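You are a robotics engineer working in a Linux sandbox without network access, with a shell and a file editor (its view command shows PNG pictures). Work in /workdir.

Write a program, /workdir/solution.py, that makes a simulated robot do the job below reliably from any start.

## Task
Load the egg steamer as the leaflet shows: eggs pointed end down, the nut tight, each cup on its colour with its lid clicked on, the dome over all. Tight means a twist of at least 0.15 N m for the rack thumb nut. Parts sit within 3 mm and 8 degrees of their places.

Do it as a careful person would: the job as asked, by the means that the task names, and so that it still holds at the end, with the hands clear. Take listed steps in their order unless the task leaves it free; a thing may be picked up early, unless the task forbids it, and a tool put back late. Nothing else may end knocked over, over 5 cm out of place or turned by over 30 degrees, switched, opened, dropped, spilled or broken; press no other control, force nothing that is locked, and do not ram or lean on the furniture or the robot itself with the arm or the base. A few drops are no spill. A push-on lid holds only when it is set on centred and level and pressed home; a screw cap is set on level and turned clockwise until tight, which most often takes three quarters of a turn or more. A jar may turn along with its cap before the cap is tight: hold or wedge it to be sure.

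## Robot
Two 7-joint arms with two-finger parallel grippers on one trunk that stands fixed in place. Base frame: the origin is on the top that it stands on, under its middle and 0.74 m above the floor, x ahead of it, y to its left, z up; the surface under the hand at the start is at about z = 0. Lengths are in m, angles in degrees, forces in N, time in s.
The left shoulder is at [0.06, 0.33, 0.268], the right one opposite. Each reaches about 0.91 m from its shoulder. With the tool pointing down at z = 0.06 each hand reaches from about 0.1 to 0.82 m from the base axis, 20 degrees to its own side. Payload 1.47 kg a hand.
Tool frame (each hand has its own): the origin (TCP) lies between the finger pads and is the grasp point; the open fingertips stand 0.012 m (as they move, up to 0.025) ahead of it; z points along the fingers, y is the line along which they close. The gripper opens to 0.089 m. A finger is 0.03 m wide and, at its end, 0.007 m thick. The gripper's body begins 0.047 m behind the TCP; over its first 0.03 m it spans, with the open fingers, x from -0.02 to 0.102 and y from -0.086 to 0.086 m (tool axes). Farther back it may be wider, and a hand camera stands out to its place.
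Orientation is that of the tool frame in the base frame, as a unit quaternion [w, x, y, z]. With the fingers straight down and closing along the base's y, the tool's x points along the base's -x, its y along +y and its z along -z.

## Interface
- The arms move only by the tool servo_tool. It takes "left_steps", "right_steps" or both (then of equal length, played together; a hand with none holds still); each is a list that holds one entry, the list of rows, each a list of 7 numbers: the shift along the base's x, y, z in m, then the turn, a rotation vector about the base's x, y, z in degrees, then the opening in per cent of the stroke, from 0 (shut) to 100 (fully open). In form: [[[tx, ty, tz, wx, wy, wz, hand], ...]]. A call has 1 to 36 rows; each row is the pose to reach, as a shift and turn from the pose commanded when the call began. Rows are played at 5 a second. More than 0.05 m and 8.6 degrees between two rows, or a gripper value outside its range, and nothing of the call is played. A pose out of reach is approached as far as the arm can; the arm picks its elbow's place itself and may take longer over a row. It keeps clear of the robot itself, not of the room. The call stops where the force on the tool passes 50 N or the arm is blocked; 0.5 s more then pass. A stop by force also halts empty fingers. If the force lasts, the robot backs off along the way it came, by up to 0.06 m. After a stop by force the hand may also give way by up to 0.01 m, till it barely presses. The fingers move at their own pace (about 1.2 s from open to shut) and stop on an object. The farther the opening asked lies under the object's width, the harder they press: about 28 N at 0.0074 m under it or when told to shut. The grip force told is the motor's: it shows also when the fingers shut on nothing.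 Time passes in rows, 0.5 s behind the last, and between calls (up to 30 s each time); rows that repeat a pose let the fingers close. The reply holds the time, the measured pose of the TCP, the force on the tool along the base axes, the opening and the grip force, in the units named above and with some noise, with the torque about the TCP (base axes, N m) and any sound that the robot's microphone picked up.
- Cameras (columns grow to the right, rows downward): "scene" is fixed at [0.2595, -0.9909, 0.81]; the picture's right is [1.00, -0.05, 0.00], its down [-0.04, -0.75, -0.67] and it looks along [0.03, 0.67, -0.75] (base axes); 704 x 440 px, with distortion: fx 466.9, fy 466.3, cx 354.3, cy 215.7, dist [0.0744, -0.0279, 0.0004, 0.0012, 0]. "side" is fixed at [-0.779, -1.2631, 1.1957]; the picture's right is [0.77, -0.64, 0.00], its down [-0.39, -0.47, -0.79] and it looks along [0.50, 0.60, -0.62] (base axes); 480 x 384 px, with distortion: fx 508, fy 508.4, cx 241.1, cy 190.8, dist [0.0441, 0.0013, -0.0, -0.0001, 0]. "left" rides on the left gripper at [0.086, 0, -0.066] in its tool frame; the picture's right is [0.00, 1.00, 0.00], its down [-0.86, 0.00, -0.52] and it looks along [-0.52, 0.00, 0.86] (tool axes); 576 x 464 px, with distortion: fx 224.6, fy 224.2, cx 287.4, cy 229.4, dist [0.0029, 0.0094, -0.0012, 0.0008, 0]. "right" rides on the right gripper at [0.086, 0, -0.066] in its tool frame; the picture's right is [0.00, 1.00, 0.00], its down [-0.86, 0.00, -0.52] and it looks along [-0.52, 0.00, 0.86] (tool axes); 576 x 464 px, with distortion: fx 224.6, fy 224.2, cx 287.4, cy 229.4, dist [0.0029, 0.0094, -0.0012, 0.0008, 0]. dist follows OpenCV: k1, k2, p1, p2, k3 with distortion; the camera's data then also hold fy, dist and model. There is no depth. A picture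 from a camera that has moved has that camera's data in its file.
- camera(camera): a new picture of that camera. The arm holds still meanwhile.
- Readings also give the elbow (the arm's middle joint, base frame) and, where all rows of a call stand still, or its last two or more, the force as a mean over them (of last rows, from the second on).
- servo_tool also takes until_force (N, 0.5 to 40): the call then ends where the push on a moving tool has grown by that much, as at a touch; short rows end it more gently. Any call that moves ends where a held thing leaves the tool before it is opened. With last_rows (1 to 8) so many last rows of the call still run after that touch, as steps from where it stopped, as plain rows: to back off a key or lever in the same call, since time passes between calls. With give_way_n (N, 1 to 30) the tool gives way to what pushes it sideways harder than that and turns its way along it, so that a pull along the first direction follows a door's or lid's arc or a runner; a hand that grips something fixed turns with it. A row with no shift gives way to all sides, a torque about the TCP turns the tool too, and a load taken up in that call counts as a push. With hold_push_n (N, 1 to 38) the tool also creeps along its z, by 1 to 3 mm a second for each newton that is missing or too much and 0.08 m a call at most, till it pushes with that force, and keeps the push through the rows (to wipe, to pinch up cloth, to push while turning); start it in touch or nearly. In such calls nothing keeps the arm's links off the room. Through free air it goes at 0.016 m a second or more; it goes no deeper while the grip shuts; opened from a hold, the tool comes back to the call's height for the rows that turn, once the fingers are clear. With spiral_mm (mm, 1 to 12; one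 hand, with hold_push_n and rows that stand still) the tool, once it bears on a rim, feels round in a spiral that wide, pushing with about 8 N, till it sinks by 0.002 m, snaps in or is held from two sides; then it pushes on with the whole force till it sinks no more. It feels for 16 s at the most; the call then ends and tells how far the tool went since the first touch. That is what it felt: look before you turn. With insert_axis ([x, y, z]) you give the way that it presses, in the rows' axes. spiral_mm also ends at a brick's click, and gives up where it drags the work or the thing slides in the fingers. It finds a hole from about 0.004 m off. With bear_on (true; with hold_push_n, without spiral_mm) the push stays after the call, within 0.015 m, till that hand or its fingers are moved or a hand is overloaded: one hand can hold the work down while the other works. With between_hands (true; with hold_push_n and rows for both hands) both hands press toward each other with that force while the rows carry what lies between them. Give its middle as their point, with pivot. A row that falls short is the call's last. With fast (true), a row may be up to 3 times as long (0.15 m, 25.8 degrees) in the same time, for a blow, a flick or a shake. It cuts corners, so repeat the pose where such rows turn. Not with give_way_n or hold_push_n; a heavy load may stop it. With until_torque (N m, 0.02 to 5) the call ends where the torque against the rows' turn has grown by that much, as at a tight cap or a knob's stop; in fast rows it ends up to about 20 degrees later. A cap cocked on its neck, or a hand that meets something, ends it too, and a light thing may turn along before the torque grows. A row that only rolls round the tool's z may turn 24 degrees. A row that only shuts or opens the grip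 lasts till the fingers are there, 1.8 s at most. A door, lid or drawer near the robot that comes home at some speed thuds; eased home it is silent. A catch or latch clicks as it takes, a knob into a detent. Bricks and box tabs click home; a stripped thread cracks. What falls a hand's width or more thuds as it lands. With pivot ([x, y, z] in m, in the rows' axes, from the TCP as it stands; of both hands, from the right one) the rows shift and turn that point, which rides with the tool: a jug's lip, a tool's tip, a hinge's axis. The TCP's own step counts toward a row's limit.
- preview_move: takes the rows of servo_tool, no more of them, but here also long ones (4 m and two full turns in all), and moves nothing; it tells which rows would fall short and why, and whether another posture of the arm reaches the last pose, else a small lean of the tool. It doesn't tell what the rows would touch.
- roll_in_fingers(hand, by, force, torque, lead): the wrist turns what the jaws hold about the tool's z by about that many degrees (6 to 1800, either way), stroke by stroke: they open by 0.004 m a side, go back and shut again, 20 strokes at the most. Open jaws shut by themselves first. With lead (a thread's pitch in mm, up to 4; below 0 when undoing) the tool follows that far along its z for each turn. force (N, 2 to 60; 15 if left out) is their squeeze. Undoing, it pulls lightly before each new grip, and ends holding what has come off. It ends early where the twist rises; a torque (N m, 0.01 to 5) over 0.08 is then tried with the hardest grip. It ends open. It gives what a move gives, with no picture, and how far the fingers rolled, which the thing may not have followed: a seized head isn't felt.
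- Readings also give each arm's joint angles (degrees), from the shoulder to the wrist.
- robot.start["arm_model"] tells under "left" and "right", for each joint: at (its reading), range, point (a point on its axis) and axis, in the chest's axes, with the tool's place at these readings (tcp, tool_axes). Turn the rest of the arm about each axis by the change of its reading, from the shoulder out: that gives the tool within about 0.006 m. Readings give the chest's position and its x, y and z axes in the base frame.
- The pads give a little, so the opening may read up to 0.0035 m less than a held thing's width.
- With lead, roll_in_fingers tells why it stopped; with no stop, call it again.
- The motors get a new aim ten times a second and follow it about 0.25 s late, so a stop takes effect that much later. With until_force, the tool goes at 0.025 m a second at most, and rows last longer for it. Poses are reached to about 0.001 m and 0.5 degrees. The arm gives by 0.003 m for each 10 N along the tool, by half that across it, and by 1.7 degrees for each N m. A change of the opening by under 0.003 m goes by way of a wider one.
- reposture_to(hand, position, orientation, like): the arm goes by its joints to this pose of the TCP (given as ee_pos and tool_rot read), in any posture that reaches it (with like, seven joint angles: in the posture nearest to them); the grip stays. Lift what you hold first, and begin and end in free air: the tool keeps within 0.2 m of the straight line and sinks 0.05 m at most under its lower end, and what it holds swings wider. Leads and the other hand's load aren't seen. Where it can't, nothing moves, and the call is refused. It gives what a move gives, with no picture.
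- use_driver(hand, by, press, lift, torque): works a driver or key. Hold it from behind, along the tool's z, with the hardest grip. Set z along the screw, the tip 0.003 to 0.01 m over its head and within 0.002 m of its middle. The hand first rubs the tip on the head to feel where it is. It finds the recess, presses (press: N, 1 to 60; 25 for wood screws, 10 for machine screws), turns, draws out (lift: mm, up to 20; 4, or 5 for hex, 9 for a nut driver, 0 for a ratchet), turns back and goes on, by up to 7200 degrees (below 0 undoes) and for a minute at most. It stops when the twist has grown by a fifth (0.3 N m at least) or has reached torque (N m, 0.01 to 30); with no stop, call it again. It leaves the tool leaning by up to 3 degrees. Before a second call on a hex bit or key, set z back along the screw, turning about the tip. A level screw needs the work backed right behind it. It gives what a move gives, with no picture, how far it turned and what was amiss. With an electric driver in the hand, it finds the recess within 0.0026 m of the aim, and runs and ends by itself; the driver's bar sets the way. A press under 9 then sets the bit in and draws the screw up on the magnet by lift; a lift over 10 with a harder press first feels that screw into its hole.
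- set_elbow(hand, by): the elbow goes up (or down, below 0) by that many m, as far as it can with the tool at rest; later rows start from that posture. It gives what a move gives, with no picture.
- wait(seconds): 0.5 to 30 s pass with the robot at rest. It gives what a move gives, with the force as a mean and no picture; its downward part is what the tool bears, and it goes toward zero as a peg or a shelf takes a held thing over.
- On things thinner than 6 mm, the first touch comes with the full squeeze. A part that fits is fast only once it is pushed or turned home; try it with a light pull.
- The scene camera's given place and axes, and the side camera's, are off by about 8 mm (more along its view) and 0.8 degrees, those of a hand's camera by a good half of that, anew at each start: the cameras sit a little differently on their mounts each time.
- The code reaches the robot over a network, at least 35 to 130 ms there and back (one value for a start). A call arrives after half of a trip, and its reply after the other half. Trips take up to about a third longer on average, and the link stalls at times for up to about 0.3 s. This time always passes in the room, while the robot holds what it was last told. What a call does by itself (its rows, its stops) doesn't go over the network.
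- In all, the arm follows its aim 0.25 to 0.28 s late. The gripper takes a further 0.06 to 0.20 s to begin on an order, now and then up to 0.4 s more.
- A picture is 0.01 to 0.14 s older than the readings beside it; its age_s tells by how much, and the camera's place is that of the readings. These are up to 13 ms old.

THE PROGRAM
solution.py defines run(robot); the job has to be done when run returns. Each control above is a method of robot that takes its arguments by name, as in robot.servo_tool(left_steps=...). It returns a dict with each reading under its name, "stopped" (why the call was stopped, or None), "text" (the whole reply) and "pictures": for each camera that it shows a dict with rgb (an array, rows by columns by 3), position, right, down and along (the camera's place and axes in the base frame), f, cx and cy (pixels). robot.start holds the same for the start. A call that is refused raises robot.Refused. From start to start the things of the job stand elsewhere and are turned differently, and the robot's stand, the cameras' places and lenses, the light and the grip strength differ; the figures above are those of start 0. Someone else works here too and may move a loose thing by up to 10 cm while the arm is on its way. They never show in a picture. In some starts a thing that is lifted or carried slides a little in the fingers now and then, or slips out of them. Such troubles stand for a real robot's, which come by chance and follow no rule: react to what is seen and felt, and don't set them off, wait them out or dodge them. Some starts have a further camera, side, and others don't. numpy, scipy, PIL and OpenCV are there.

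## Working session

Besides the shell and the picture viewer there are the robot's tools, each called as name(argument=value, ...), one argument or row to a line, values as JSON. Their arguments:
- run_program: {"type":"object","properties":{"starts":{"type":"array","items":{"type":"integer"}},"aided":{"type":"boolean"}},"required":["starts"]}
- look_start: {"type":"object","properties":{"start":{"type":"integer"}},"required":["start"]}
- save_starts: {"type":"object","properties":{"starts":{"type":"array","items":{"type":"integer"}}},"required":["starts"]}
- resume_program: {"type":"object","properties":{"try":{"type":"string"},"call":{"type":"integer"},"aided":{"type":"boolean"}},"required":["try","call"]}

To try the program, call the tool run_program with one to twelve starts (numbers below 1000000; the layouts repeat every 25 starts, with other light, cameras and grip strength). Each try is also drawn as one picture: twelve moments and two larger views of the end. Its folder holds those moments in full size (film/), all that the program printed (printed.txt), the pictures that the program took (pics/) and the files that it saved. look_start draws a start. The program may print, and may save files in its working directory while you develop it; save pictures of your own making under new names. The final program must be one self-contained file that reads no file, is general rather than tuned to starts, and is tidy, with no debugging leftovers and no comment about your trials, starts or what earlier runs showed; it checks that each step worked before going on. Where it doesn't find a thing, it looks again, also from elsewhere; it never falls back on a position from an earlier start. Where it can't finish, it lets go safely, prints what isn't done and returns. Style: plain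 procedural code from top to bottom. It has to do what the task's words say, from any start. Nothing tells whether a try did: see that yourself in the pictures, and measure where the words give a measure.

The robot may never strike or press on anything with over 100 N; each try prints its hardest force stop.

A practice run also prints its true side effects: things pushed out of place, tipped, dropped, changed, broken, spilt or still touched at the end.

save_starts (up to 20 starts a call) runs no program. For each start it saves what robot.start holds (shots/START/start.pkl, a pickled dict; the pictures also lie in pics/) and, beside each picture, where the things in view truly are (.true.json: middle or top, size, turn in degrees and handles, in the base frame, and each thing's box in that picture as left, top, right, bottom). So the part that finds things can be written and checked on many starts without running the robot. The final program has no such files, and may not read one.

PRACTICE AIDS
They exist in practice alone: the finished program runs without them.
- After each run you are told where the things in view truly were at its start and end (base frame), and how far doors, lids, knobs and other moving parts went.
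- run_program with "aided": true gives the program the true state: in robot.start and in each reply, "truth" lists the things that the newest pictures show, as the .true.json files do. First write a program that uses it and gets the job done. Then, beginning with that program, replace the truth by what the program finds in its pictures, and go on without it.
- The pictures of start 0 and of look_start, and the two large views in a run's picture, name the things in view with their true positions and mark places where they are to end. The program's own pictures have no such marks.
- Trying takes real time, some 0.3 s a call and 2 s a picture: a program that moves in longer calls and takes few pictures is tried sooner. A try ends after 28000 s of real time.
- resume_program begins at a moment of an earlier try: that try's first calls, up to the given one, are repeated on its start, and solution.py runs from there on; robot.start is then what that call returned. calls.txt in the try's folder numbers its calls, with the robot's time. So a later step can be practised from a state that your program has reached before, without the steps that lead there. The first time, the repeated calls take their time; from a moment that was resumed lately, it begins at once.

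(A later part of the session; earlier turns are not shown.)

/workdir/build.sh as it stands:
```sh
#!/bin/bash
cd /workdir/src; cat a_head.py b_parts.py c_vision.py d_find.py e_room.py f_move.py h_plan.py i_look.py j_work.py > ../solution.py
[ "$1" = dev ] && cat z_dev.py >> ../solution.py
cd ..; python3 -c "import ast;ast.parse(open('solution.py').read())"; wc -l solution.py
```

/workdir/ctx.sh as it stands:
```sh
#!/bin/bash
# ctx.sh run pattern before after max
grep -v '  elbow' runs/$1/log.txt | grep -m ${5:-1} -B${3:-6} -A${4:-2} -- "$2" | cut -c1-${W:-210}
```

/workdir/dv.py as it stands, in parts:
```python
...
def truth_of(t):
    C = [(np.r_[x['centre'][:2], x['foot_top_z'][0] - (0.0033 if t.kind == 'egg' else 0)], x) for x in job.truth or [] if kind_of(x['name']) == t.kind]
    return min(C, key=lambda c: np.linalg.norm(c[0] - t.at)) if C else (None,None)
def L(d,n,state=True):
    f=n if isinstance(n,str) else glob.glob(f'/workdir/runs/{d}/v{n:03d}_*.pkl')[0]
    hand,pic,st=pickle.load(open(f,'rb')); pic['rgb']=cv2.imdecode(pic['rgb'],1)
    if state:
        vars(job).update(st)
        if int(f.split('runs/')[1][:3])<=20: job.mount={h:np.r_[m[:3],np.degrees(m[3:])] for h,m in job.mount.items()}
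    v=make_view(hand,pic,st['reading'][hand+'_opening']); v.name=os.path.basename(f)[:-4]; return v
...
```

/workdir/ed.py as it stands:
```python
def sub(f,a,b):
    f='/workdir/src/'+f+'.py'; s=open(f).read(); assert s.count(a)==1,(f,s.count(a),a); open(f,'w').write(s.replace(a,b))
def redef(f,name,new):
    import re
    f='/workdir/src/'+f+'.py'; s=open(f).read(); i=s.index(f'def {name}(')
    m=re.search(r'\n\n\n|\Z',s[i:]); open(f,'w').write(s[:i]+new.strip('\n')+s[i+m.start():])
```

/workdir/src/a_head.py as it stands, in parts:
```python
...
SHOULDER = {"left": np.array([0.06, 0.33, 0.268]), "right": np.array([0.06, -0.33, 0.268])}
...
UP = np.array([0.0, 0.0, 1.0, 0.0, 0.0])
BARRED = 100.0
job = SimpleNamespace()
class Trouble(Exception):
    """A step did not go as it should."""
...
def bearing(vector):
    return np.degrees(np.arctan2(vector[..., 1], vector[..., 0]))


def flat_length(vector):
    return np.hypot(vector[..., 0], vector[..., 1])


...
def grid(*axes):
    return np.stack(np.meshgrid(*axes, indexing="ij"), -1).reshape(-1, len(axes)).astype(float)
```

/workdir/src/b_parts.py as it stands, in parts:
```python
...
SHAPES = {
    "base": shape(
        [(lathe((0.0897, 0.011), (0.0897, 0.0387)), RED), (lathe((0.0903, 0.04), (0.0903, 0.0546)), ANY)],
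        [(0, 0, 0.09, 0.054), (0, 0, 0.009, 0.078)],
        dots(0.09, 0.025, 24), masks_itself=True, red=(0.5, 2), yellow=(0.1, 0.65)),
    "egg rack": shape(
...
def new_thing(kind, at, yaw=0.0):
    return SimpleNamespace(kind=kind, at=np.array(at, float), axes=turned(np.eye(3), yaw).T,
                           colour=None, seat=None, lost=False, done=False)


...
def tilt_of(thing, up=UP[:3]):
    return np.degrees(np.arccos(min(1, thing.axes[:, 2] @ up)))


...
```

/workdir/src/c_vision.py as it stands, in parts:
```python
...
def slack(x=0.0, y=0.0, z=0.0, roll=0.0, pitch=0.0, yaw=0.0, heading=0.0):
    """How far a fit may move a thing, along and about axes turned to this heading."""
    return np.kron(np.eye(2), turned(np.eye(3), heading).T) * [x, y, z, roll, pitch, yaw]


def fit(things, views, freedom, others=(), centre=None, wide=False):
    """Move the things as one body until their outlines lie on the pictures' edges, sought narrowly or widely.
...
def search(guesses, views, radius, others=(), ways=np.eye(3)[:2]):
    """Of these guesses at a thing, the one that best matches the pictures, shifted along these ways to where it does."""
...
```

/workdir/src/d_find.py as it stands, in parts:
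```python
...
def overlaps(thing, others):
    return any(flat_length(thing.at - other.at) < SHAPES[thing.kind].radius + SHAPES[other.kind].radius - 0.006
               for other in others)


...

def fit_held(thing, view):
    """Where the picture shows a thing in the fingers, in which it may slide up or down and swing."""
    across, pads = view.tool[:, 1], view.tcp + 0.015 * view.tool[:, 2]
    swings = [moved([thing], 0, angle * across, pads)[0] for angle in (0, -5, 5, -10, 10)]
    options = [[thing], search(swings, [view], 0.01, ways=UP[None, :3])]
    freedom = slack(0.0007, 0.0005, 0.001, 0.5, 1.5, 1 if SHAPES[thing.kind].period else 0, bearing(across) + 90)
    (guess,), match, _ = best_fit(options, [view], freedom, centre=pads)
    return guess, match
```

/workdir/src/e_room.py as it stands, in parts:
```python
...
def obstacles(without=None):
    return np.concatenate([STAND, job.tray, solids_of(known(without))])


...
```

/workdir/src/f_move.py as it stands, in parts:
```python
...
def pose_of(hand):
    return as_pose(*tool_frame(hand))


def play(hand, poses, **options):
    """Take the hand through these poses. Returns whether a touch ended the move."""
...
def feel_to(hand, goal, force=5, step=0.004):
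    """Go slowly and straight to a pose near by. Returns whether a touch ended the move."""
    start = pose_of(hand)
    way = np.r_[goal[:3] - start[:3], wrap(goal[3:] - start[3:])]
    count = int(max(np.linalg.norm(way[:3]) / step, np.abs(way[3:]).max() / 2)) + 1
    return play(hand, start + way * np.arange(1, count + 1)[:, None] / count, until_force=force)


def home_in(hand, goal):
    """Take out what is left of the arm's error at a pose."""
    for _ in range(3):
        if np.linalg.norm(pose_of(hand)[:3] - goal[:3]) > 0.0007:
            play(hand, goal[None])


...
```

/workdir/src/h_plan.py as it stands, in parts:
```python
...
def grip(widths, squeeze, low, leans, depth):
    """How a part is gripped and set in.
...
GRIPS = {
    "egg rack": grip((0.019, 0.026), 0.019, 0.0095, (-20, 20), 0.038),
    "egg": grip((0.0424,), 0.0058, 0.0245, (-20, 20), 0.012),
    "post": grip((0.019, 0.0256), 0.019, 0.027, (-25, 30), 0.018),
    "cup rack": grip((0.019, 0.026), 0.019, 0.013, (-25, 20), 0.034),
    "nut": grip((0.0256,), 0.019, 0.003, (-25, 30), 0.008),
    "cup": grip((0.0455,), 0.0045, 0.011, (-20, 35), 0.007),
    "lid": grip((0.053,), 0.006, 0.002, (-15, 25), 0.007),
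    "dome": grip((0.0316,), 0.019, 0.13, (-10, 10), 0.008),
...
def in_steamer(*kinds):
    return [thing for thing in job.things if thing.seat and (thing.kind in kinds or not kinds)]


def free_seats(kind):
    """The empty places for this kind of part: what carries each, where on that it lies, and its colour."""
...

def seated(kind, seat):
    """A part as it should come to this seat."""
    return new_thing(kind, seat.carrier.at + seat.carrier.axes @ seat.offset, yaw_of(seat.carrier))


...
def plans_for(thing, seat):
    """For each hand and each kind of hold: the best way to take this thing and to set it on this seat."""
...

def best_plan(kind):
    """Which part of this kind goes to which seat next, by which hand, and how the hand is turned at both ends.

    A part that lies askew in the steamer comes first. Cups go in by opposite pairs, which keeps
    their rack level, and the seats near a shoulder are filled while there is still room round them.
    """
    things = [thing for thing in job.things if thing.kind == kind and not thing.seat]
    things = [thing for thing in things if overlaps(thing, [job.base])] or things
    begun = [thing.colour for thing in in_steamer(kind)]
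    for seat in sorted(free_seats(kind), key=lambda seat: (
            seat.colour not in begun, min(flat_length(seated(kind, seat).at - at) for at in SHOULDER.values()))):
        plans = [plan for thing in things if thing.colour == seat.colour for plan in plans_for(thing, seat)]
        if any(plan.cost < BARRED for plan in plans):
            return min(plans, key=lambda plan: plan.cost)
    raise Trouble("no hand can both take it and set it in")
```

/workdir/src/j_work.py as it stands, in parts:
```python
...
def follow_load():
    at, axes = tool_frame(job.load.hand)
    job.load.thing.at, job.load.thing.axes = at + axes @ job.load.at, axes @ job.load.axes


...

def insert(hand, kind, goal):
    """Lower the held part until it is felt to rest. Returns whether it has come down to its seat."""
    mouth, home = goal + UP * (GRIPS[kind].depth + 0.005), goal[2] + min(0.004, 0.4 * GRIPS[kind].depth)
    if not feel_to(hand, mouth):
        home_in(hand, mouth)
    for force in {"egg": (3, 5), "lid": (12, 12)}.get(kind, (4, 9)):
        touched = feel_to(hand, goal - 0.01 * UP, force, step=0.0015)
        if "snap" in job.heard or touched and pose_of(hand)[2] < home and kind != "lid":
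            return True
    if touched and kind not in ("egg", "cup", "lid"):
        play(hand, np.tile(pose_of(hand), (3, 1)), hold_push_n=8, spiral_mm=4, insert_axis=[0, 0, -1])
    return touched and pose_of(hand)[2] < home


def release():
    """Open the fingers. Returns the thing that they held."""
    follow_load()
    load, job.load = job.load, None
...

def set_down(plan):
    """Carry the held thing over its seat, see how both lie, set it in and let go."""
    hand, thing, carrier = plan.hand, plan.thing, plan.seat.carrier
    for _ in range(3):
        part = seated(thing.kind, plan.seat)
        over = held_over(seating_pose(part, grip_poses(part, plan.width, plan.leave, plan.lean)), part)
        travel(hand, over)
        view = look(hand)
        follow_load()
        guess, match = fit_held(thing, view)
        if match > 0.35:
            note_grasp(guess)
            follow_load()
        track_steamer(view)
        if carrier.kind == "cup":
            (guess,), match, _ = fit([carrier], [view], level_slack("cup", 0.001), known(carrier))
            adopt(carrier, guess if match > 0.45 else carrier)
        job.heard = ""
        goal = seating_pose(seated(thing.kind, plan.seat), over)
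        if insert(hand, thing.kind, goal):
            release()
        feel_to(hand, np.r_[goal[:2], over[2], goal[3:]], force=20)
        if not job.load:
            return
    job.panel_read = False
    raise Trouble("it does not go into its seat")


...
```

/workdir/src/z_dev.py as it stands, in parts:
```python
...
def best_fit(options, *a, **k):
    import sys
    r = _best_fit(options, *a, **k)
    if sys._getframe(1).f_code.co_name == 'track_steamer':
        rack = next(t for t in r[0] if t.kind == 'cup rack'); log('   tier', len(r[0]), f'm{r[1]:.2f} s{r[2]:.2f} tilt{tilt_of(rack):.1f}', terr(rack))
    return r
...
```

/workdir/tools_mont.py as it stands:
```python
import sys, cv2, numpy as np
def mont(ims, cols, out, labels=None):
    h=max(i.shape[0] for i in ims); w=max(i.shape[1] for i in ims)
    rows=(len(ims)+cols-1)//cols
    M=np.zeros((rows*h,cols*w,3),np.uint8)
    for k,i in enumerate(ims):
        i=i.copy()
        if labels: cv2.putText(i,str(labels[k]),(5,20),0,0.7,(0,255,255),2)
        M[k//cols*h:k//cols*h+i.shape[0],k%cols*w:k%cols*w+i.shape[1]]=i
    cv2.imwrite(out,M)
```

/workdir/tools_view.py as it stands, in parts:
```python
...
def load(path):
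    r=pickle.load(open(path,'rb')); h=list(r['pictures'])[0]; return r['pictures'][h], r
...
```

```bash
cd /workdir && cat > t_held.py <<'E'
from dv import *
import sys
def variant(thing,view,pitch,zs,margin,wide=False):
    across, pads = view.tool[:, 1], view.tcp + 0.015 * view.tool[:, 2]
    options = [[thing], search([thing], [view], 0.01, ways=UP[None, :3])]
    freedom = slack(0.0007, 0.0005, zs, 0.5, pitch, 1 if SHAPES[thing.kind].period else 0, bearing(across) + 90)
    fits=[fit(o,[view],freedom,(),pads,wide) for o in options]
    (g,),m,_=max(fits,key=lambda r:r[1]+margin*(r is fits[0]))
    return g,m
V={'none':None,'p1.5':(1.5,.001,.12),'p.7':(.7,.001,.12),'p.7m0':(.7,.001,0.03),'p.7z2':(.7,.002,.06),'p.3z2':(.3,.002,.06)}
res={}
for d in sorted(glob.glob('runs/02[12]_start*')+glob.glob('runs/02[6-9]_start*')+glob.glob('runs/03*_start*')):
    F=sorted(glob.glob(d+'/v*.pkl'))
    for a,f in zip(F,F[1:]):
        if 'set_down' in f and 'pick_up' in a:
            v=L(d,f); job.reading=job.reading; follow_load(); t=job.load.thing
            at,x=truth_of(t)
            if at is None or np.linalg.norm(at-t.at)>.03: continue
            row=[]
            for name,p in V.items():
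                g,m=(t,1) if p is None else variant(t,v,*p)
                if m<.35: g=t
                row.append(np.r_[(g.at-at)*1e3,m,tilt_of(g)])
            res.setdefault(t.kind,[]).append((f[5:],x['tilt'],np.array(row)))
for k,R in res.items():
    A=np.array([r[2] for r in R]); print(k,len(R))
    for i,name in enumerate(V):
        xy=np.hypot(A[:,i,0],A[:,i,1]); z=np.abs(A[:,i,2])
        print(f'   {name:6s} xy mean{xy.mean():.2f} max{xy.max():.1f}  z mean{z.mean():.2f} max{z.max():.1f} m{np.median(A[:,i,3]):.2f}')
    for f,tl,row in R:
        if np.hypot(row[:,0],row[:,1]).max()>2.3 or np.abs(row[:,2]).max()>2.5: print('     ',f[:22],'tilt',tl,' | '.join(f'{np.hypot(r[0],r[1]):.1f} {r[2]:.1f} m{r[3]:.2f}' for r in row))
E
OMP_NUM_THREADS=1 python3 t_held.py
```

```text
egg rack 16
   none   xy mean0.53 max0.9  z mean1.05 max4.9 m1.00
   p1.5   xy mean0.46 max0.8  z mean0.73 max1.2 m0.85
   p.7    xy mean0.44 max0.8  z mean0.73 max1.3 m0.85
   p.7m0  xy mean0.44 max0.8  z mean0.73 max1.3 m0.85
   p.7z2  xy mean0.47 max0.9  z mean0.79 max1.4 m0.85
   p.3z2  xy mean0.46 max0.9  z mean0.79 max1.4 m0.85
      021_start1/v019_set_do tilt 0 0.8 4.2 m1.00 | 0.8 0.7 m0.84 | 0.8 0.7 m0.84 | 0.8 0.7 m0.84 | 0.9 0.9 m0.84 | 0.9 0.9 m0.84
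      021_start3/v019_set_do tilt 0 0.6 4.9 m1.00 | 0.2 0.7 m0.89 | 0.2 0.7 m0.89 | 0.2 0.7 m0.89 | 0.4 0.8 m0.87 | 0.5 0.9 m0.86
egg 97
   none   xy mean0.59 max1.6  z mean0.70 max4.5 m1.00
   p1.5   xy mean0.56 max1.2  z mean0.50 max1.2 m0.71
   p.7    xy mean0.55 max1.3  z mean0.51 max1.2 m0.71
   p.7m0  xy mean0.55 max1.3  z mean0.51 max1.2 m0.71
   p.7z2  xy mean0.55 max1.3  z mean0.51 max1.3 m0.71
   p.3z2  xy mean0.55 max1.3  z mean0.51 max1.3 m0.71
      021_start8/v031_set_do tilt 2 0.9 -4.5 m1.00 | 1.2 1.0 m0.77 | 1.0 1.0 m0.77 | 1.0 1.0 m0.77 | 1.1 1.0 m0.77 | 1.0 1.0 m0.77
      022_start15/v027_set_d tilt 0 0.6 -3.8 m1.00 | 0.4 -1.0 m0.72 | 0.4 -1.0 m0.72 | 0.4 -1.0 m0.72 | 0.4 -1.1 m0.72 | 0.4 -1.1 m0.72
      022_start19/v023_set_d tilt 1 0.5 -4.0 m1.00 | 0.5 0.1 m0.92 | 0.5 0.1 m0.92 | 0.5 0.1 m0.92 | 0.5 0.0 m0.92 | 0.5 0.0 m0.92
      022_start22/v043_set_d tilt 1 0.5 -3.2 m1.00 | 0.4 -0.6 m0.68 | 0.3 -0.6 m0.66 | 0.3 -0.6 m0.66 | 0.3 -0.7 m0.69 | 0.3 -0.7 m0.69
post 18
   none   xy mean0.61 max1.4  z mean1.06 max4.1 m1.00
   p1.5   xy mean0.62 max1.5  z mean0.88 max4.1 m0.66
   p.7    xy mean0.59 max1.5  z mean0.91 max4.1 m0.65
   p.7m0  xy mean0.60 max1.5  z mean0.97 max4.1 m0.65
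   p.7z2  xy mean0.62 max1.3  z mean0.76 max2.8 m0.66
   p.3z2  xy mean0.62 max1.3  z mean0.72 max2.3 m0.65
      021_start1/v047_set_do tilt 0 0.2 3.8 m1.00 | 1.3 3.3 m0.69 | 0.7 3.4 m0.66 | 0.7 3.4 m0.66 | 0.6 2.5 m0.66 | 0.5 2.3 m0.67
      021_start8/v047_set_do tilt 0 0.1 3.6 m1.00 | 0.5 3.2 m0.38 | 0.3 3.3 m0.39 | 0.3 3.3 m0.39 | 0.3 2.8 m0.36 | 0.3 -2.0 m0.44
      022_start0/v047_set_do tilt 0 0.5 4.1 m1.00 | 0.5 4.1 m0.34 | 0.5 4.1 m0.14 | 0.5 4.1 m0.25 | 0.9 0.8 m0.36 | 1.0 0.8 m0.36
      022_start15/v047_set_d tilt 0 0.6 3.2 m1.00 | 0.1 -0.7 m0.79 | 0.3 -0.8 m0.78 | 0.3 -0.8 m0.78 | 0.3 -0.9 m0.79 | 0.4 -0.9 m0.79
cup rack 16
   none   xy mean0.54 max1.4  z mean1.44 max11.1 m1.00
   p1.5   xy mean0.51 max1.2  z mean1.31 max6.4 m0.85
   p.7    xy mean0.56 max1.4  z mean1.55 max7.2 m0.85
   p.7m0  xy mean0.59 max1.4  z mean1.60 max7.2 m0.85
   p.7z2  xy mean0.58 max1.4  z mean1.54 max6.3 m0.85
   p.3z2  xy mean0.58 max1.4  z mean1.57 max6.4 m0.85
      022_start15/v065_set_d tilt 1 1.4 6.3 m1.00 | 0.3 3.2 m0.47 | 1.4 6.3 m0.29 | 1.4 6.3 m0.29 | 1.4 6.3 m0.30 | 1.4 6.3 m0.30
      022_start19/v051_set_d tilt 4 0.3 11.1 m1.00 | 0.3 6.4 m0.57 | 0.2 7.2 m0.47 | 0.2 7.2 m0.47 | 0.2 5.9 m0.47 | 0.2 6.4 m0.46
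nut 16
   none   xy mean0.70 max1.4  z mean0.34 max0.8 m1.00
   p1.5   xy mean0.69 max1.2  z mean0.71 max3.2 m0.59
   p.7    xy mean0.66 max1.2  z mean0.71 max3.4 m0.60
   p.7m0  xy mean0.68 max1.2  z mean0.73 max3.4 m0.60
   p.7z2  xy mean0.66 max1.1  z mean0.70 max2.1 m0.59
   p.3z2  xy mean0.65 max1.1  z mean0.70 max2.1 m0.60
      022_start0/v061_set_do tilt 3 1.1 -0.6 m1.00 | 1.2 3.2 m0.44 | 1.2 3.4 m0.46 | 1.2 3.4 m0.46 | 0.9 2.1 m0.47 | 0.9 2.1 m0.47
cup 63
   none   xy mean0.64 max1.9  z mean0.52 max10.9 m1.00
   p1.5   xy mean0.60 max1.7  z mean0.48 max3.3 m0.72
   p.7    xy mean0.57 max1.7  z mean0.48 max3.6 m0.72
   p.7m0  xy mean0.57 max1.7  z mean0.48 max3.6 m0.72
   p.7z2  xy mean0.58 max1.8  z mean0.50 max3.7 m0.73
   p.3z2  xy mean0.56 max1.8  z mean0.48 max3.7 m0.72
      021_start1/v066_set_do tilt 0 0.7 3.0 m1.00 | 0.3 1.3 m0.89 | 0.3 1.3 m0.88 | 0.3 1.3 m0.88 | 0.5 1.0 m0.88 | 0.6 1.0 m0.88
      021_start1/v078_set_do tilt 2 0.4 10.9 m1.00 | 0.4 1.2 m0.76 | 0.4 1.2 m0.76 | 0.4 1.2 m0.76 | 0.3 1.2 m0.77 | 0.3 1.2 m0.76
      021_start8/v073_set_do tilt 4 0.5 2.4 m1.00 | 0.4 3.3 m0.43 | 0.4 3.6 m0.45 | 0.4 3.6 m0.45 | 0.5 3.7 m0.44 | 0.5 3.7 m0.44
dome 15
   none   xy mean0.72 max1.2  z mean1.07 max6.3 m1.00
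   p1.5   xy mean0.65 max1.2  z mean0.89 max2.3 m0.85
   p.7    xy mean0.64 max1.2  z mean0.88 max2.3 m0.85
   p.7m0  xy mean0.64 max1.2  z mean0.88 max2.3 m0.85
   p.7z2  xy mean0.65 max1.2  z mean0.90 max1.8 m0.85
   p.3z2  xy mean0.60 max1.1  z mean0.89 max1.8 m0.85
      021_start12/v089_set_d tilt 0 0.9 3.4 m1.00 | 1.1 2.3 m0.82 | 0.9 2.3 m0.84 | 0.9 2.3 m0.84 | 1.1 1.8 m0.85 | 0.9 1.8 m0.85
      021_start8/v097_set_do tilt 0 0.9 6.3 m1.00 | 0.1 1.1 m0.76 | 0.2 1.1 m0.77 | 0.2 1.1 m0.77 | 0.1 1.3 m0.76 | 0.2 1.3 m0.77
```

```bash
cd /workdir && export OMP_NUM_THREADS=1 && python3 - <<'E'
from ed import *
redef('d_find','fit_held','''
def fit_held(thing, view):
    """Where the picture shows a thing in the fingers, in which it may have slid up or down and swung a little."""
    options = [[thing], search([thing], [view], 0.01, ways=UP[None, :3])]
    swing, yaw = (1.5, 1) if "rack" in thing.kind else (0.5, 0)
    freedom = slack(0.0005, 0.0005, 0.002, 0.5, swing, yaw, bearing(view.tool[:, 1]) + 90)
    (guess,), match, _ = best_fit(options, [view], freedom, centre=view.tcp + 0.015 * view.tool[:, 2])
    return guess, match
''')
sub('h_plan','"lid": grip((0.053,), 0.006,','"lid": grip((0.053,), 0.012,')
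redef('j_work','insert','''
def insert(hand, kind, goal):
    """Lower the held part until it is felt to rest. Returns whether it has come down to its seat."""
    mouth, home = goal + UP * (GRIPS[kind].depth + 0.005), goal[2] + min(0.006, 0.4 * GRIPS[kind].depth)
    if not feel_to(hand, mouth):
        home_in(hand, mouth)
    if kind == "lid":
        feel_to(hand, goal - 0.008 * UP, 14, step=0.0015)
        return "snap" in job.heard or pose_of(hand)[2] < home
    for force in (3, 5) if kind == "egg" else (4, 9):
        touched = feel_to(hand, goal - 0.01 * UP, force, step=0.0015)
        if touched and pose_of(hand)[2] < home:
            return True
    if touched and kind not in ("egg", "cup"):
        play(hand, np.tile(pose_of(hand), (3, 1)), hold_push_n=8, spiral_mm=4, insert_axis=[0, 0, -1])
    return touched and pose_of(hand)[2] < home
''')
E
grep -h -B2 "insert lid" runs/02[12]_*/log.txt | grep -v "fit cup\|tier\|^--\|elbow" | cut -c1-150 | awk '{$1="";print}' | paste -sd' ' | sed 's/servo_tool right \[[^]]*\]//g; s/heard: //g; s/insert lid/\n/g' | head -70
```

```text
  [-0.9, -0.6, 1.5] TOUCH ['snap']  
 True [0.8, -0.4, -0.3] snap   [-0.1, -0.5, 0.9] TOUCH ['snap']  
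 True [-0.3, 0.9, -0.3] snap   [-0.2, 0.1, 0.0] TOUCH ['snap']  
 True [3.3, -0.2, -2.2] snap   [0.1, 0.5, 0.9] TOUCH ['snap']  
 True [2.5, 3.8, -3.2] snap   [-3.2, -1.2, 9.3] ['snap']  
 True [0.4, -0.6, -7.2] snap   [0.0, 0.8, 0.9] TOUCH ['snap']  
 True [1.1, 0.3, -0.3] snap   [0.8, -2.9, 7.5] ['snap']  
 True [2.8, -1.0, -5.6] snap   [3.3, 0.8, 10.7] ['snap']  
 True [4.3, 1.2, -3.3] snap   [-0.5, -0.2, 0.2] TOUCH ['snap']  
 True [-0.9, -0.2, -0.2] snap   [-1.7, 0.4, 3.1] TOUCH ['snap']  
 True [-0.0, 1.5, -1.5] snap   [0.0, -0.6, 1.2] TOUCH ['snap']  
 True [4.3, -0.4, -2.3] snap   [-0.3, -0.3, 1.9] TOUCH ['snap']  
 True [2.7, 3.6, -2.7] snap   [-2.0, 0.3, 1.1] TOUCH ['snap']  
 True [-0.7, -0.2, 0.3] snap   [0.2, 1.5, 1.9] TOUCH ['snap']  
 True [0.7, 1.2, -0.9] snap   [0.4, -0.1, 1.2] TOUCH ['snap']  
 True [4.4, -2.6, -1.7] snap   [2.6, 1.7, 9.0] ['snap']  
 True [3.7, 2.5, -3.9] snap   [-0.5, -0.4, 0.6] TOUCH ['snap']  
 True [0.1, -0.1, 0.1] snap   [-2.2, 1.5, 8.7] ['snap']  
 True [0.4, 2.9, -5.7] snap   [2.2, -2.0, 8.9] ['snap']  
 True [3.0, 0.1, -3.9] snap  
 False [1.1, 0.6, -8.0]  
 False [0.3, -0.0, -9.0]  
 False [-0.7, -0.2, -9.7]   [2.0, 1.9, 8.4] ['snap']  
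 True [2.4, 3.8, -3.8] snap   [-1.1, 0.1, 1.0] TOUCH ['snap']  
 True [-0.8, 0.4, 0.0] snap   [-1.2, 0.1, 2.0] TOUCH ['snap']  
 True [-0.2, 0.8, 0.6] snap   [0.4, -0.1, 0.5] TOUCH ['snap']  
 True [3.8, -2.1, -2.7] snap   [-0.6, -0.7, 1.1] TOUCH ['snap']  
 True [3.3, 2.3, -2.2] snap   [-0.5, -0.2, 1.9] TOUCH ['snap']  
 True [-0.8, -0.6, -0.4] snap   [-1.3, 0.4, 2.9] TOUCH []   [-1.1, 0.0, 3.2] TOUCH []  
 True [0.6, 0.1, 1.3]   [0.0, 0.2, 0.9] TOUCH ['snap']  
 True [3.5, -0.8, -2.5] snap   [-0.7, -0.2, 0.3] TOUCH ['snap']  
 True [1.5, 3.1, -2.8] snap   [-0.8, -1.5, 1.3] TOUCH ['snap']  
 True [-0.2, 0.0, -0.9] snap   [-0.5, 0.9, 1.5] TOUCH ['snap']  
 True [-0.4, 1.7, -0.4] snap   [3.3, -2.5, 10.1] ['snap']  
 True [3.4, 0.7, -2.6] snap   [0.2, -0.1, 1.6] TOUCH ['snap']  
 True [2.7, 1.4, -2.0] snap   [-0.6, 0.3, 0.4] TOUCH ['snap']  
 True [-0.2, -0.3, 0.5] snap   [-0.3, 0.8, 0.0] TOUCH ['snap']  
 True [-0.9, 0.4, -1.7] snap   [0.8, -0.2, 1.2] TOUCH ['snap']  
 True [3.6, -1.3, -2.2] snap   [-0.1, 0.0, 1.4] TOUCH ['snap']  
 True [4.2, 1.2, -3.0] snap   [-0.5, -0.5, 1.6] TOUCH ['snap']  
 True [1.0, -0.4, 0.4] snap   [-1.0, -0.5, 1.6] TOUCH ['snap']  
 True [-0.0, 1.0, 0.1] snap   [0.1, -1.0, 1.6] TOUCH ['snap']  
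 True [1.6, -1.7, -1.5] snap   [0.5, 0.0, 1.2] TOUCH ['snap']  
 True [2.3, 2.4, -1.6] snap   [0.0, -1.1, 0.6] TOUCH ['snap']  
 True [0.3, 0.5, -0.6] snap   [-1.2, 0.1, 0.7] TOUCH ['snap']  
 True [3.5, -0.9, -4.0] snap   [-2.0, 1.4, 8.4] ['snap']  
 True [0.2, 2.6, -5.6] snap   [4.0, 1.8, 10.8] ['snap']  
 True [3.7, 2.8, -2.6] snap   [0.4, -0.8, 0.8] TOUCH ['snap']  
 True [0.3, 0.5, 0.2] snap   [-0.7, 0.0, 1.1] TOUCH ['snap']  
 True [-0.2, 0.6, -0.1] snap   [1.2, -1.0, 2.8] TOUCH ['snap']  
 True [1.9, -1.1, -0.8] snap   [0.1, 0.1, 0.9] TOUCH ['snap']  
 True [3.1, 3.0, -1.7] snap   [-0.7, -0.7, 1.3] TOUCH ['snap']  
 True [0.6, -0.2, 0.6] snap   [-3.0, 3.3, 9.4] ['snap']  
 True [1.0, 1.8, -5.3] snap   [-0.4, 0.9, 1.1] TOUCH ['snap']  
 True [3.4, -0.6, -1.7] snap   [-0.7, -0.3, 0.4] TOUCH ['snap']  
 True [2.6, 3.6, -2.9] snap   [-1.4, -0.9, 1.4] TOUCH ['snap']  
 True [0.4, 0.5, 0.1] snap   [-0.9, -0.4, 1.9] TOUCH ['snap']  
 True [-0.3, 0.4, 0.0] snap   [0.5, -0.6, 0.0] TOUCH ['snap']  
 True [3.9, -0.0, -2.6] snap   [0.0, -0.1, 0.7] TOUCH ['snap']  
 True [2.0, 1.7, -1.6] snap   [-0.8, -0.2, 0.6] TOUCH ['snap']  
 True [0.1, -0.6, -0.7] snap   [-0.9, -0.1, 0.1] TOUCH ['snap']  
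 True [-0.5, -0.0, -0.1] snap   [0.0, 0.4, 1.6] TOUCH ['snap']  
 True [4.2, -0.2, -1.8] snap   [0.3, -0.4, 1.3] TOUCH ['snap']  
 True [3.0, 2.8, -1.9] snap
```

```bash
cd /workdir && for r in runs/0{1[5-9],2[0-2]}_*; do echo "$(basename $r): $(grep -v '^$' $r/printed.txt | cut -c1-60 | head -8 | paste -sd'|')"; done | cut -c1-330
```

```text
015_start0: tighten nut: the twist at the wrist rose to the torque asked|tighten nut: the twist at the wrist rose to the torque asked|tighten nut: the twist at the wrist rose to the torque asked|tighten nut: the twist at the wrist rose to the torque asked|tighten nut: the twist at the wrist rose to the torque asked|tighten nut: 
015_start10: cup rack: the fingers did not close on it|cup rack: the fingers did not close on it|cup rack: the fingers did not close on it|cup rack: the fingers did not close on it|cup rack: the fingers did not close on it|cup rack: the fingers did not close on it|Not done: cup rack, nut, tighten nut, cup, cup, cup, cup, li
015_start3: egg: it slipped out of the fingers|egg: not found: egg|egg: not found: egg|egg: not found: egg|egg: not found: egg|egg: not found: egg|Not done: egg, egg, egg, egg, egg, egg, post, cup rack, nut,
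015_start6: egg: it slipped out of the fingers|egg: it does not go into its seat|Not done: egg, egg, egg, post, cup rack, nut, tighten nut, c
016_start3: 235.8 [0.1829, 0.0565, 0.048] 0.0407 14.0 None []|237.8 [0.1815, 0.0571, 0.0745] 0.0407 13.7 None []|240.3 [0.1823, 0.0574, 0.2134] 0.0407 13.6 None []|242.9 [0.1823, 0.0574, 0.2134] 0.0407 13.3 None []
017_start3: 235.1 [0.183, 0.0567, 0.0482] 0.0409 6.6 None []|237.1 [0.1818, 0.0568, 0.0736] 0.0409 6.1 None []|239.1 [0.1826, 0.0572, 0.2133] 0.0409 6.8 None []|241.7 [0.1827, 0.0573, 0.2132] 0.0409 7.1 None []
018_start1: egg: it slipped out of the fingers|egg: it does not go into its seat|tighten nut: the grip shut on nothing|tighten nut: the jaws are shut, and hold nothing|tighten nut: the jaws are shut, and hold nothing|tighten nut: the jaws are shut, and hold nothing|tighten nut: the jaws are shut, and hold nothing|tighten nut: th
018_start11: cup: it is not seen on its seat|dome: it does not go into its seat|dome: it does not go into its seat|dome: it does not go into its seat|dome: it does not go into its seat|The steamer is loaded.
018_start12: egg: it slipped out of the fingers|cup: it is not seen on its seat|cup: it is not seen on its seat|cup: the steamer is not where it was seen last|lid: it does not click on|lid: it is not seen on its seat|lid: it is not seen on its seat|lid: the arm fell short of its aim
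018_start13: cup: it is not where it was seen last|cup: it is not seen on its seat|cup: the arm fell short of its aim|lid: it is not seen on its seat|lid: it is not where it was seen last|lid: not found: lid|lid: not found: lid|Not done: lid, lid, lid, dome
018_start2: egg rack: the fingers met something on their way down|egg: it is not where it was seen last|cup: it is not seen on its seat|cup: it is not seen on its seat|cup: it is not seen on its seat|cup: it is not seen on its seat|lid: it does not click on|lid: it does not go into its seat
018_start3: egg: no hand can both take it and set it in|egg: no hand can both take it and set it in|egg: no hand can both take it and set it in|egg: no hand can both take it and set it in|egg: no hand can both take it and set it in|egg: no hand can both take it and set it in|Not done: egg, post, cup rack, nut, tighten nut, cup, 
018_start4: egg: the arm fell short of its aim|egg: the arm fell short of its aim|egg: the arm fell short of its aim|egg: the arm fell short of its aim|egg: the arm fell short of its aim|cup: it is not seen on its seat|cup: it is not seen on its seat|cup: it does not go into its seat
018_start5: egg rack: the fingers met something on their way down|cup rack: it does not go into its seat|cup rack: it does not go into its seat|cup rack: the fingers did not close on it|cup rack: it is not where it was seen last|cup rack: the steamer is not where it was seen last|cup: it is not seen on its seat|cup: the steamer 
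018_start6: nut: the arm fell short of its aim|letting go: the arm fell short of its aim|nut: the arm fell short of its aim|letting go: the arm fell short of its aim|nut: the arm fell short of its aim|letting go: the arm fell short of its aim|nut: the arm fell short of its aim|cup: it is not seen on its seat
018_start7: egg: the arm fell short of its aim|egg: the arm fell short of its aim|egg: the arm fell short of its aim|egg: the arm fell short of its aim|egg: the arm fell short of its aim|egg: the arm fell short of its aim|Not done: egg, post, cup rack, nut, tighten nut, cup, cup, c
018_start8: egg: stopped in row 8 (right hand): the held thing left the |putting back: it slipped out of the fingers|egg: it does not go into its seat|egg: it does not go into its seat|egg: it does not go into its seat|cup rack: it slipped out of the fingers|cup: it is not seen on its seat|cup: not found: cup
018_start9: post: the arm fell short of its aim|post: the arm fell short of its aim|cup: the arm fell short of its aim|lid: it does not click on|lid: no hand can both take it and set it in|lid: no hand can both take it and set it in|lid: no hand can both take it and set it in|lid: no hand can both take it and set it in
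019_start3: right [0.35, -75, 0.32, 0, 0] [0.0095, -0.2615, 0.5541] [-59|right [0.6, -75, 0.32, 0, 0] [0.1275, -0.4985, 0.5017] [-63.|left [0.45, -65, 0.3, 0, 0] [0.0635, 0.3056, 0.566] [48.6, -|{'stopped': None, 'text': 'left hand would fall short: row 1|116.48719072341919|left [0.35, 25, 0.32, 0, 0] [-0.0361, 0.3599, 0.5455] [
020_start3: right [0.35, -75, 0.32, 0, 0] [0.0095, -0.2615, 0.5541] [-59|right [0.48, -100, 0.32, 0, 0] [0.0505, -0.3825, 0.5597] [-6|left [0.45, -65, 0.3, 0, 0] [0.0635, 0.3056, 0.566] [48.7, -|{'stopped': None, 'text': 'left hand would fall short: row 9|right [0.48, -125, 0.32, 0, 0] [0.0283, -0.3715, 0.5587] [-8|right [0.48, 
021_start1: nut: the arm fell short of its aim|letting go: the arm fell short of its aim|nut: the arm fell short of its aim|letting go: the arm fell short of its aim|nut: the arm fell short of its aim|The steamer is loaded.
021_start12: The steamer is loaded.
021_start3: cup rack: it slipped out of the fingers|letting go: stopped in row 1 (right hand): the held thing le|cup rack: it is not where it was seen last|The steamer is loaded.
021_start8: lid: it is not where it was seen last|The steamer is loaded.
022_start0: post: the arm fell short of its aim|cup: the arm fell short of its aim|letting go: the arm fell short of its aim|cup: the arm fell short of its aim|cup: the arm fell short of its aim|cup: the arm fell short of its aim|cup: the arm fell short of its aim|cup: the arm fell short of its aim
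022_start10: lid: it is not where it was seen last|lid: it does not go into its seat|The steamer is loaded.
022_start14: The steamer is loaded.
022_start15: post: it does not go into its seat|cup rack: it slipped out of the fingers|The steamer is loaded.
022_start16: The steamer is loaded.
022_start17: The steamer is loaded.
022_start18: The steamer is loaded.
022_start19: The steamer is loaded.
022_start20: The steamer is loaded.
022_start21: The steamer is loaded.
022_start22: egg: it is not seen on its seat|The steamer is loaded.
022_start24: The steamer is loaded.
```

```bash
cd /workdir && W=230 ./ctx.sh 021_start3 "slipped" 7 14 1; echo; W=230 ./ctx.sh 022_start15 "slipped" 7 10 1; echo; grep -B3 "fell short" runs/021_start1/log.txt | grep "PLAN\|servo" | cut -c1-220; grep "PLAN nut" runs/021_start1/log.txt
```

```text
526    on_seat post True [0.0, -0.3, -0.2] tilt0.7 terr[0.7, 0.2, -0.2] tilt0 yaw0.4
526 PLAN cup rack right lean 5 w 0.026 take 270 leave 90 cost 1.1 [342.1, 214.9, 0.0] call 227
535 look 49 pick_up right call 231
535    sight cup rack m0.69 s0.91 d [0.2, -0.9, 0.0] terr[0.3, -0.0, 0.0] tilt0 yaw0.2
543 look 50 pick_up right call 237
543    sight cup rack m0.86 s0.77 d [-0.4, -0.2, 0.0] terr[-0.1, -0.2, 0.0] tilt0 yaw0.1
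545    fingers 0.006999999999999999 0.0259 24.1
547 !! play Trouble it slipped out of the fingers
548    servo_tool right [0.3441, 0.2136, 0.0626] [0.0, 0.2, 0.0]  ['stopped in row 1 (right hand): the held thing left the tool; the commanded pose is now the measured one']
548 !! play Trouble stopped in row 1 (right hand): the held thing left the tool; the commanded pose is now the measured one
551 look 51 look_at right call 242
558 look 52 look_at right call 245
568 look 53 look_at right call 248
568 askew cup rack 3 2 m0.79 tilt0 [342.8, 216.2, 0.0] terr[-0.2, 0.2, 0.0] tilt0 yaw0.0
568 PLAN cup rack right lean 0 w 0.019 take 0 leave 0 cost 1.1 [342.8, 216.2, 0.0] call 248
578 look 54 pick_up right call 250
578    sight cup rack m0.84 s0.90 d [0.1, -0.3, 0.0] terr[-0.0, -0.1, 0.0] tilt0 yaw-0.0
584 look 55 pick_up right call 253
584    sight cup rack m0.02 s0.77 d [-0.0, -0.4, 0.0] terr[-46.1, 73.5, 0.0] tilt0 yaw-3.4
584 !! pick_up Trouble it is not where it was seen last
589 look 56 look_at right call 256
595 look 57 look_at right call 258

732 look 58 pick_up left call 292
732    sight cup rack m0.65 s0.95 d [-0.9, -0.2, 0.0] terr[-1.1, 0.9, 0.0] tilt0 yaw0.2
739 look 59 pick_up left call 296
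739    sight cup rack m0.77 s0.80 d [-0.1, 0.4, 0.0] terr[-1.2, 1.3, 0.0] tilt0 yaw0.3
740    fingers 0.006999999999999999 0.0258 26.7
749    servo_tool left [0.4133, 0.2779, 0.2149] [0.0, 0.0, 0.3]  ['heard: thud']
750    fingers 0.034 0.0338 0.1
750 !! play Trouble it slipped out of the fingers
754 look 60 look_at left call 303
760 look 61 look_at left call 305
772 look 62 look_at left call 309
772 askew cup rack 3 2 m0.81 tilt0 [412.6, 278.3, 0.0] terr[-0.4, 1.3, 0.0] tilt0 yaw0.1
772 PLAN cup rack left lean -10 w 0.019 take 0 leave 0 cost 1.3 [412.6, 278.3, 0.0] call 309
786 look 63 pick_up left call 312
786    sight cup rack m0.80 s0.88 d [-0.4, -0.1, 0.0] terr[-0.9, 1.2, 0.0] tilt0 yaw0.1
794 look 64 pick_up left call 317
794    sight cup rack m0.74 s0.75 d [0.5, -0.3, 0.0] terr[-0.4, 0.9, 0.0] tilt0 yaw-0.1
795    fingers 0.0 0.0192 26.9

540 PLAN nut right lean 15 w 0.0256 take 324 leave 6 cost 1.1 [139.2, 214.2, 0.0] call 227
549    servo_tool right [0.1637, 0.1948, 0.1643] [0.0, 0.0, -0.2]  ['right hand out of reach, approached as far as the arm can: row 30 (row 30: the arm would meet the other arm; short by 0.009 m and ']
550    servo_tool right [0.1637, 0.1947, 0.1644] [-1.0, -1.1, 0.1]  ['right hand out of reach, approached as far as the arm can: row 1 (row 1: the arm would meet the other arm; short by 0.014 m and 4.']
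550    servo_tool right [0.1637, 0.1948, 0.1667] [0.1, -0.2, -0.1]  ['right hand out of reach, approached as far as the arm can: row 2 (row 2: the arm would meet the other arm; short by 0.005 m and 0.']
550 PLAN nut left lean 25 w 0.0256 take 306 leave 90 cost 1.4 [139.2, 214.2, 0.0] call 230
552    servo_tool right [0.1636, 0.1947, 0.1666] [0.3, -0.2, 0.3]  ['right hand out of reach, approached as far as the arm can: row 1 (row 1: the arm would meet the other arm; short by 0.007 m and 0.']
552    servo_tool right [0.1636, 0.1947, 0.1666] [0.5, 0.2, 0.0]  ['right hand out of reach, approached as far as the arm can: row 1 (row 1: the arm would meet the other arm; short by 0.004 m and 0.']
571    servo_tool right [0.1443, 0.2115, 0.139] [-0.6, -0.4, 0.4]  ['right hand out of reach, approached as far as the arm can: row 16 (row 16: the arm would meet the other arm; short by 0.008 m and ']
572    servo_tool right [0.1442, 0.2114, 0.1387] [0.0, 0.4, 0.2]  ['right hand out of reach, approached as far as the arm can: row 1 (row 1: the arm would meet the other arm; short by 0.005 m and 0.']
540 PLAN nut right lean 15 w 0.0256 take 324 leave 6 cost 1.1 [139.2, 214.2, 0.0] call 227
550 PLAN nut left lean 25 w 0.0256 take 306 leave 90 cost 1.4 [139.2, 214.2, 0.0] call 230
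552 PLAN nut right lean 25 w 0.0256 take 330 leave 180 cost 1.9 [139.2, 214.2, 0.0] call 232
634 PLAN nut left lean -20 w 0.0256 take 90 leave 318 cost 1.7 [138.1, 213.4, 0.0] call 267
```

```bash
cd /workdir && export OMP_NUM_THREADS=1 && python3 - <<'E'
from ed import *
sub('h_plan','def seated(kind, seat):','''def table_seats(thing):
    """A list with the roomiest spot on the table between the arms, as a seat, or an empty one if there is no room."""
    spots, solids = grid(np.arange(0.25, 0.41, 0.02), np.arange(-0.1, 0.21, 0.02), [0]), obstacles()
    room = (flat_length(spots[:, None, :2] - solids[:, :2]) - solids[:, 2]).min(1) - SHAPES[thing.kind].radius
    seat = SimpleNamespace(carrier=new_thing("table", spots[room.argmax()]), offset=np.zeros(3), colour=thing.colour)
    return [seat] if room.max() > 0.005 and thing.kind != "egg" else []


def seated(kind, seat):''')
redef('h_plan','best_plan','''
def best_plan(kind):
    """Which part of this kind goes to which seat next, by which hand, and how the hand is turned at both ends.

    A part that lies askew in the steamer comes first. Cups go in by opposite pairs, which keeps
    their rack level, and the seats near a shoulder are filled while there is still room round them.
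    A part that no single hold brings to its seat is first set down on the table.
    """
    things = [thing for thing in job.things if thing.kind == kind and not thing.seat]
    things = [thing for thing in things if overlaps(thing, [job.base])] or things
    begun = [thing.colour for thing in in_steamer(kind)]
    seats = sorted(free_seats(kind), key=lambda seat: (
        seat.colour not in begun, min(flat_length(seated(kind, seat).at - at) for at in SHOULDER.values())))
    for seat in seats + table_seats(things[0]):
        plans = [plan for thing in things if thing.colour == seat.colour for plan in plans_for(thing, seat)]
        if any(plan.cost < BARRED for plan in plans):
            return min(plans, key=lambda plan: plan.cost)
    raise Trouble("no hand can both take it and set it in")
''')
sub('j_work','''    set_down(plan)
    if kind == "lid":''','''    set_down(plan)
    if plan.seat.carrier.kind == "table":
        raise Trouble("it has to be gripped anew")
    if kind == "lid":''')
E
./build.sh dev
```

```text
1603 solution.py
```

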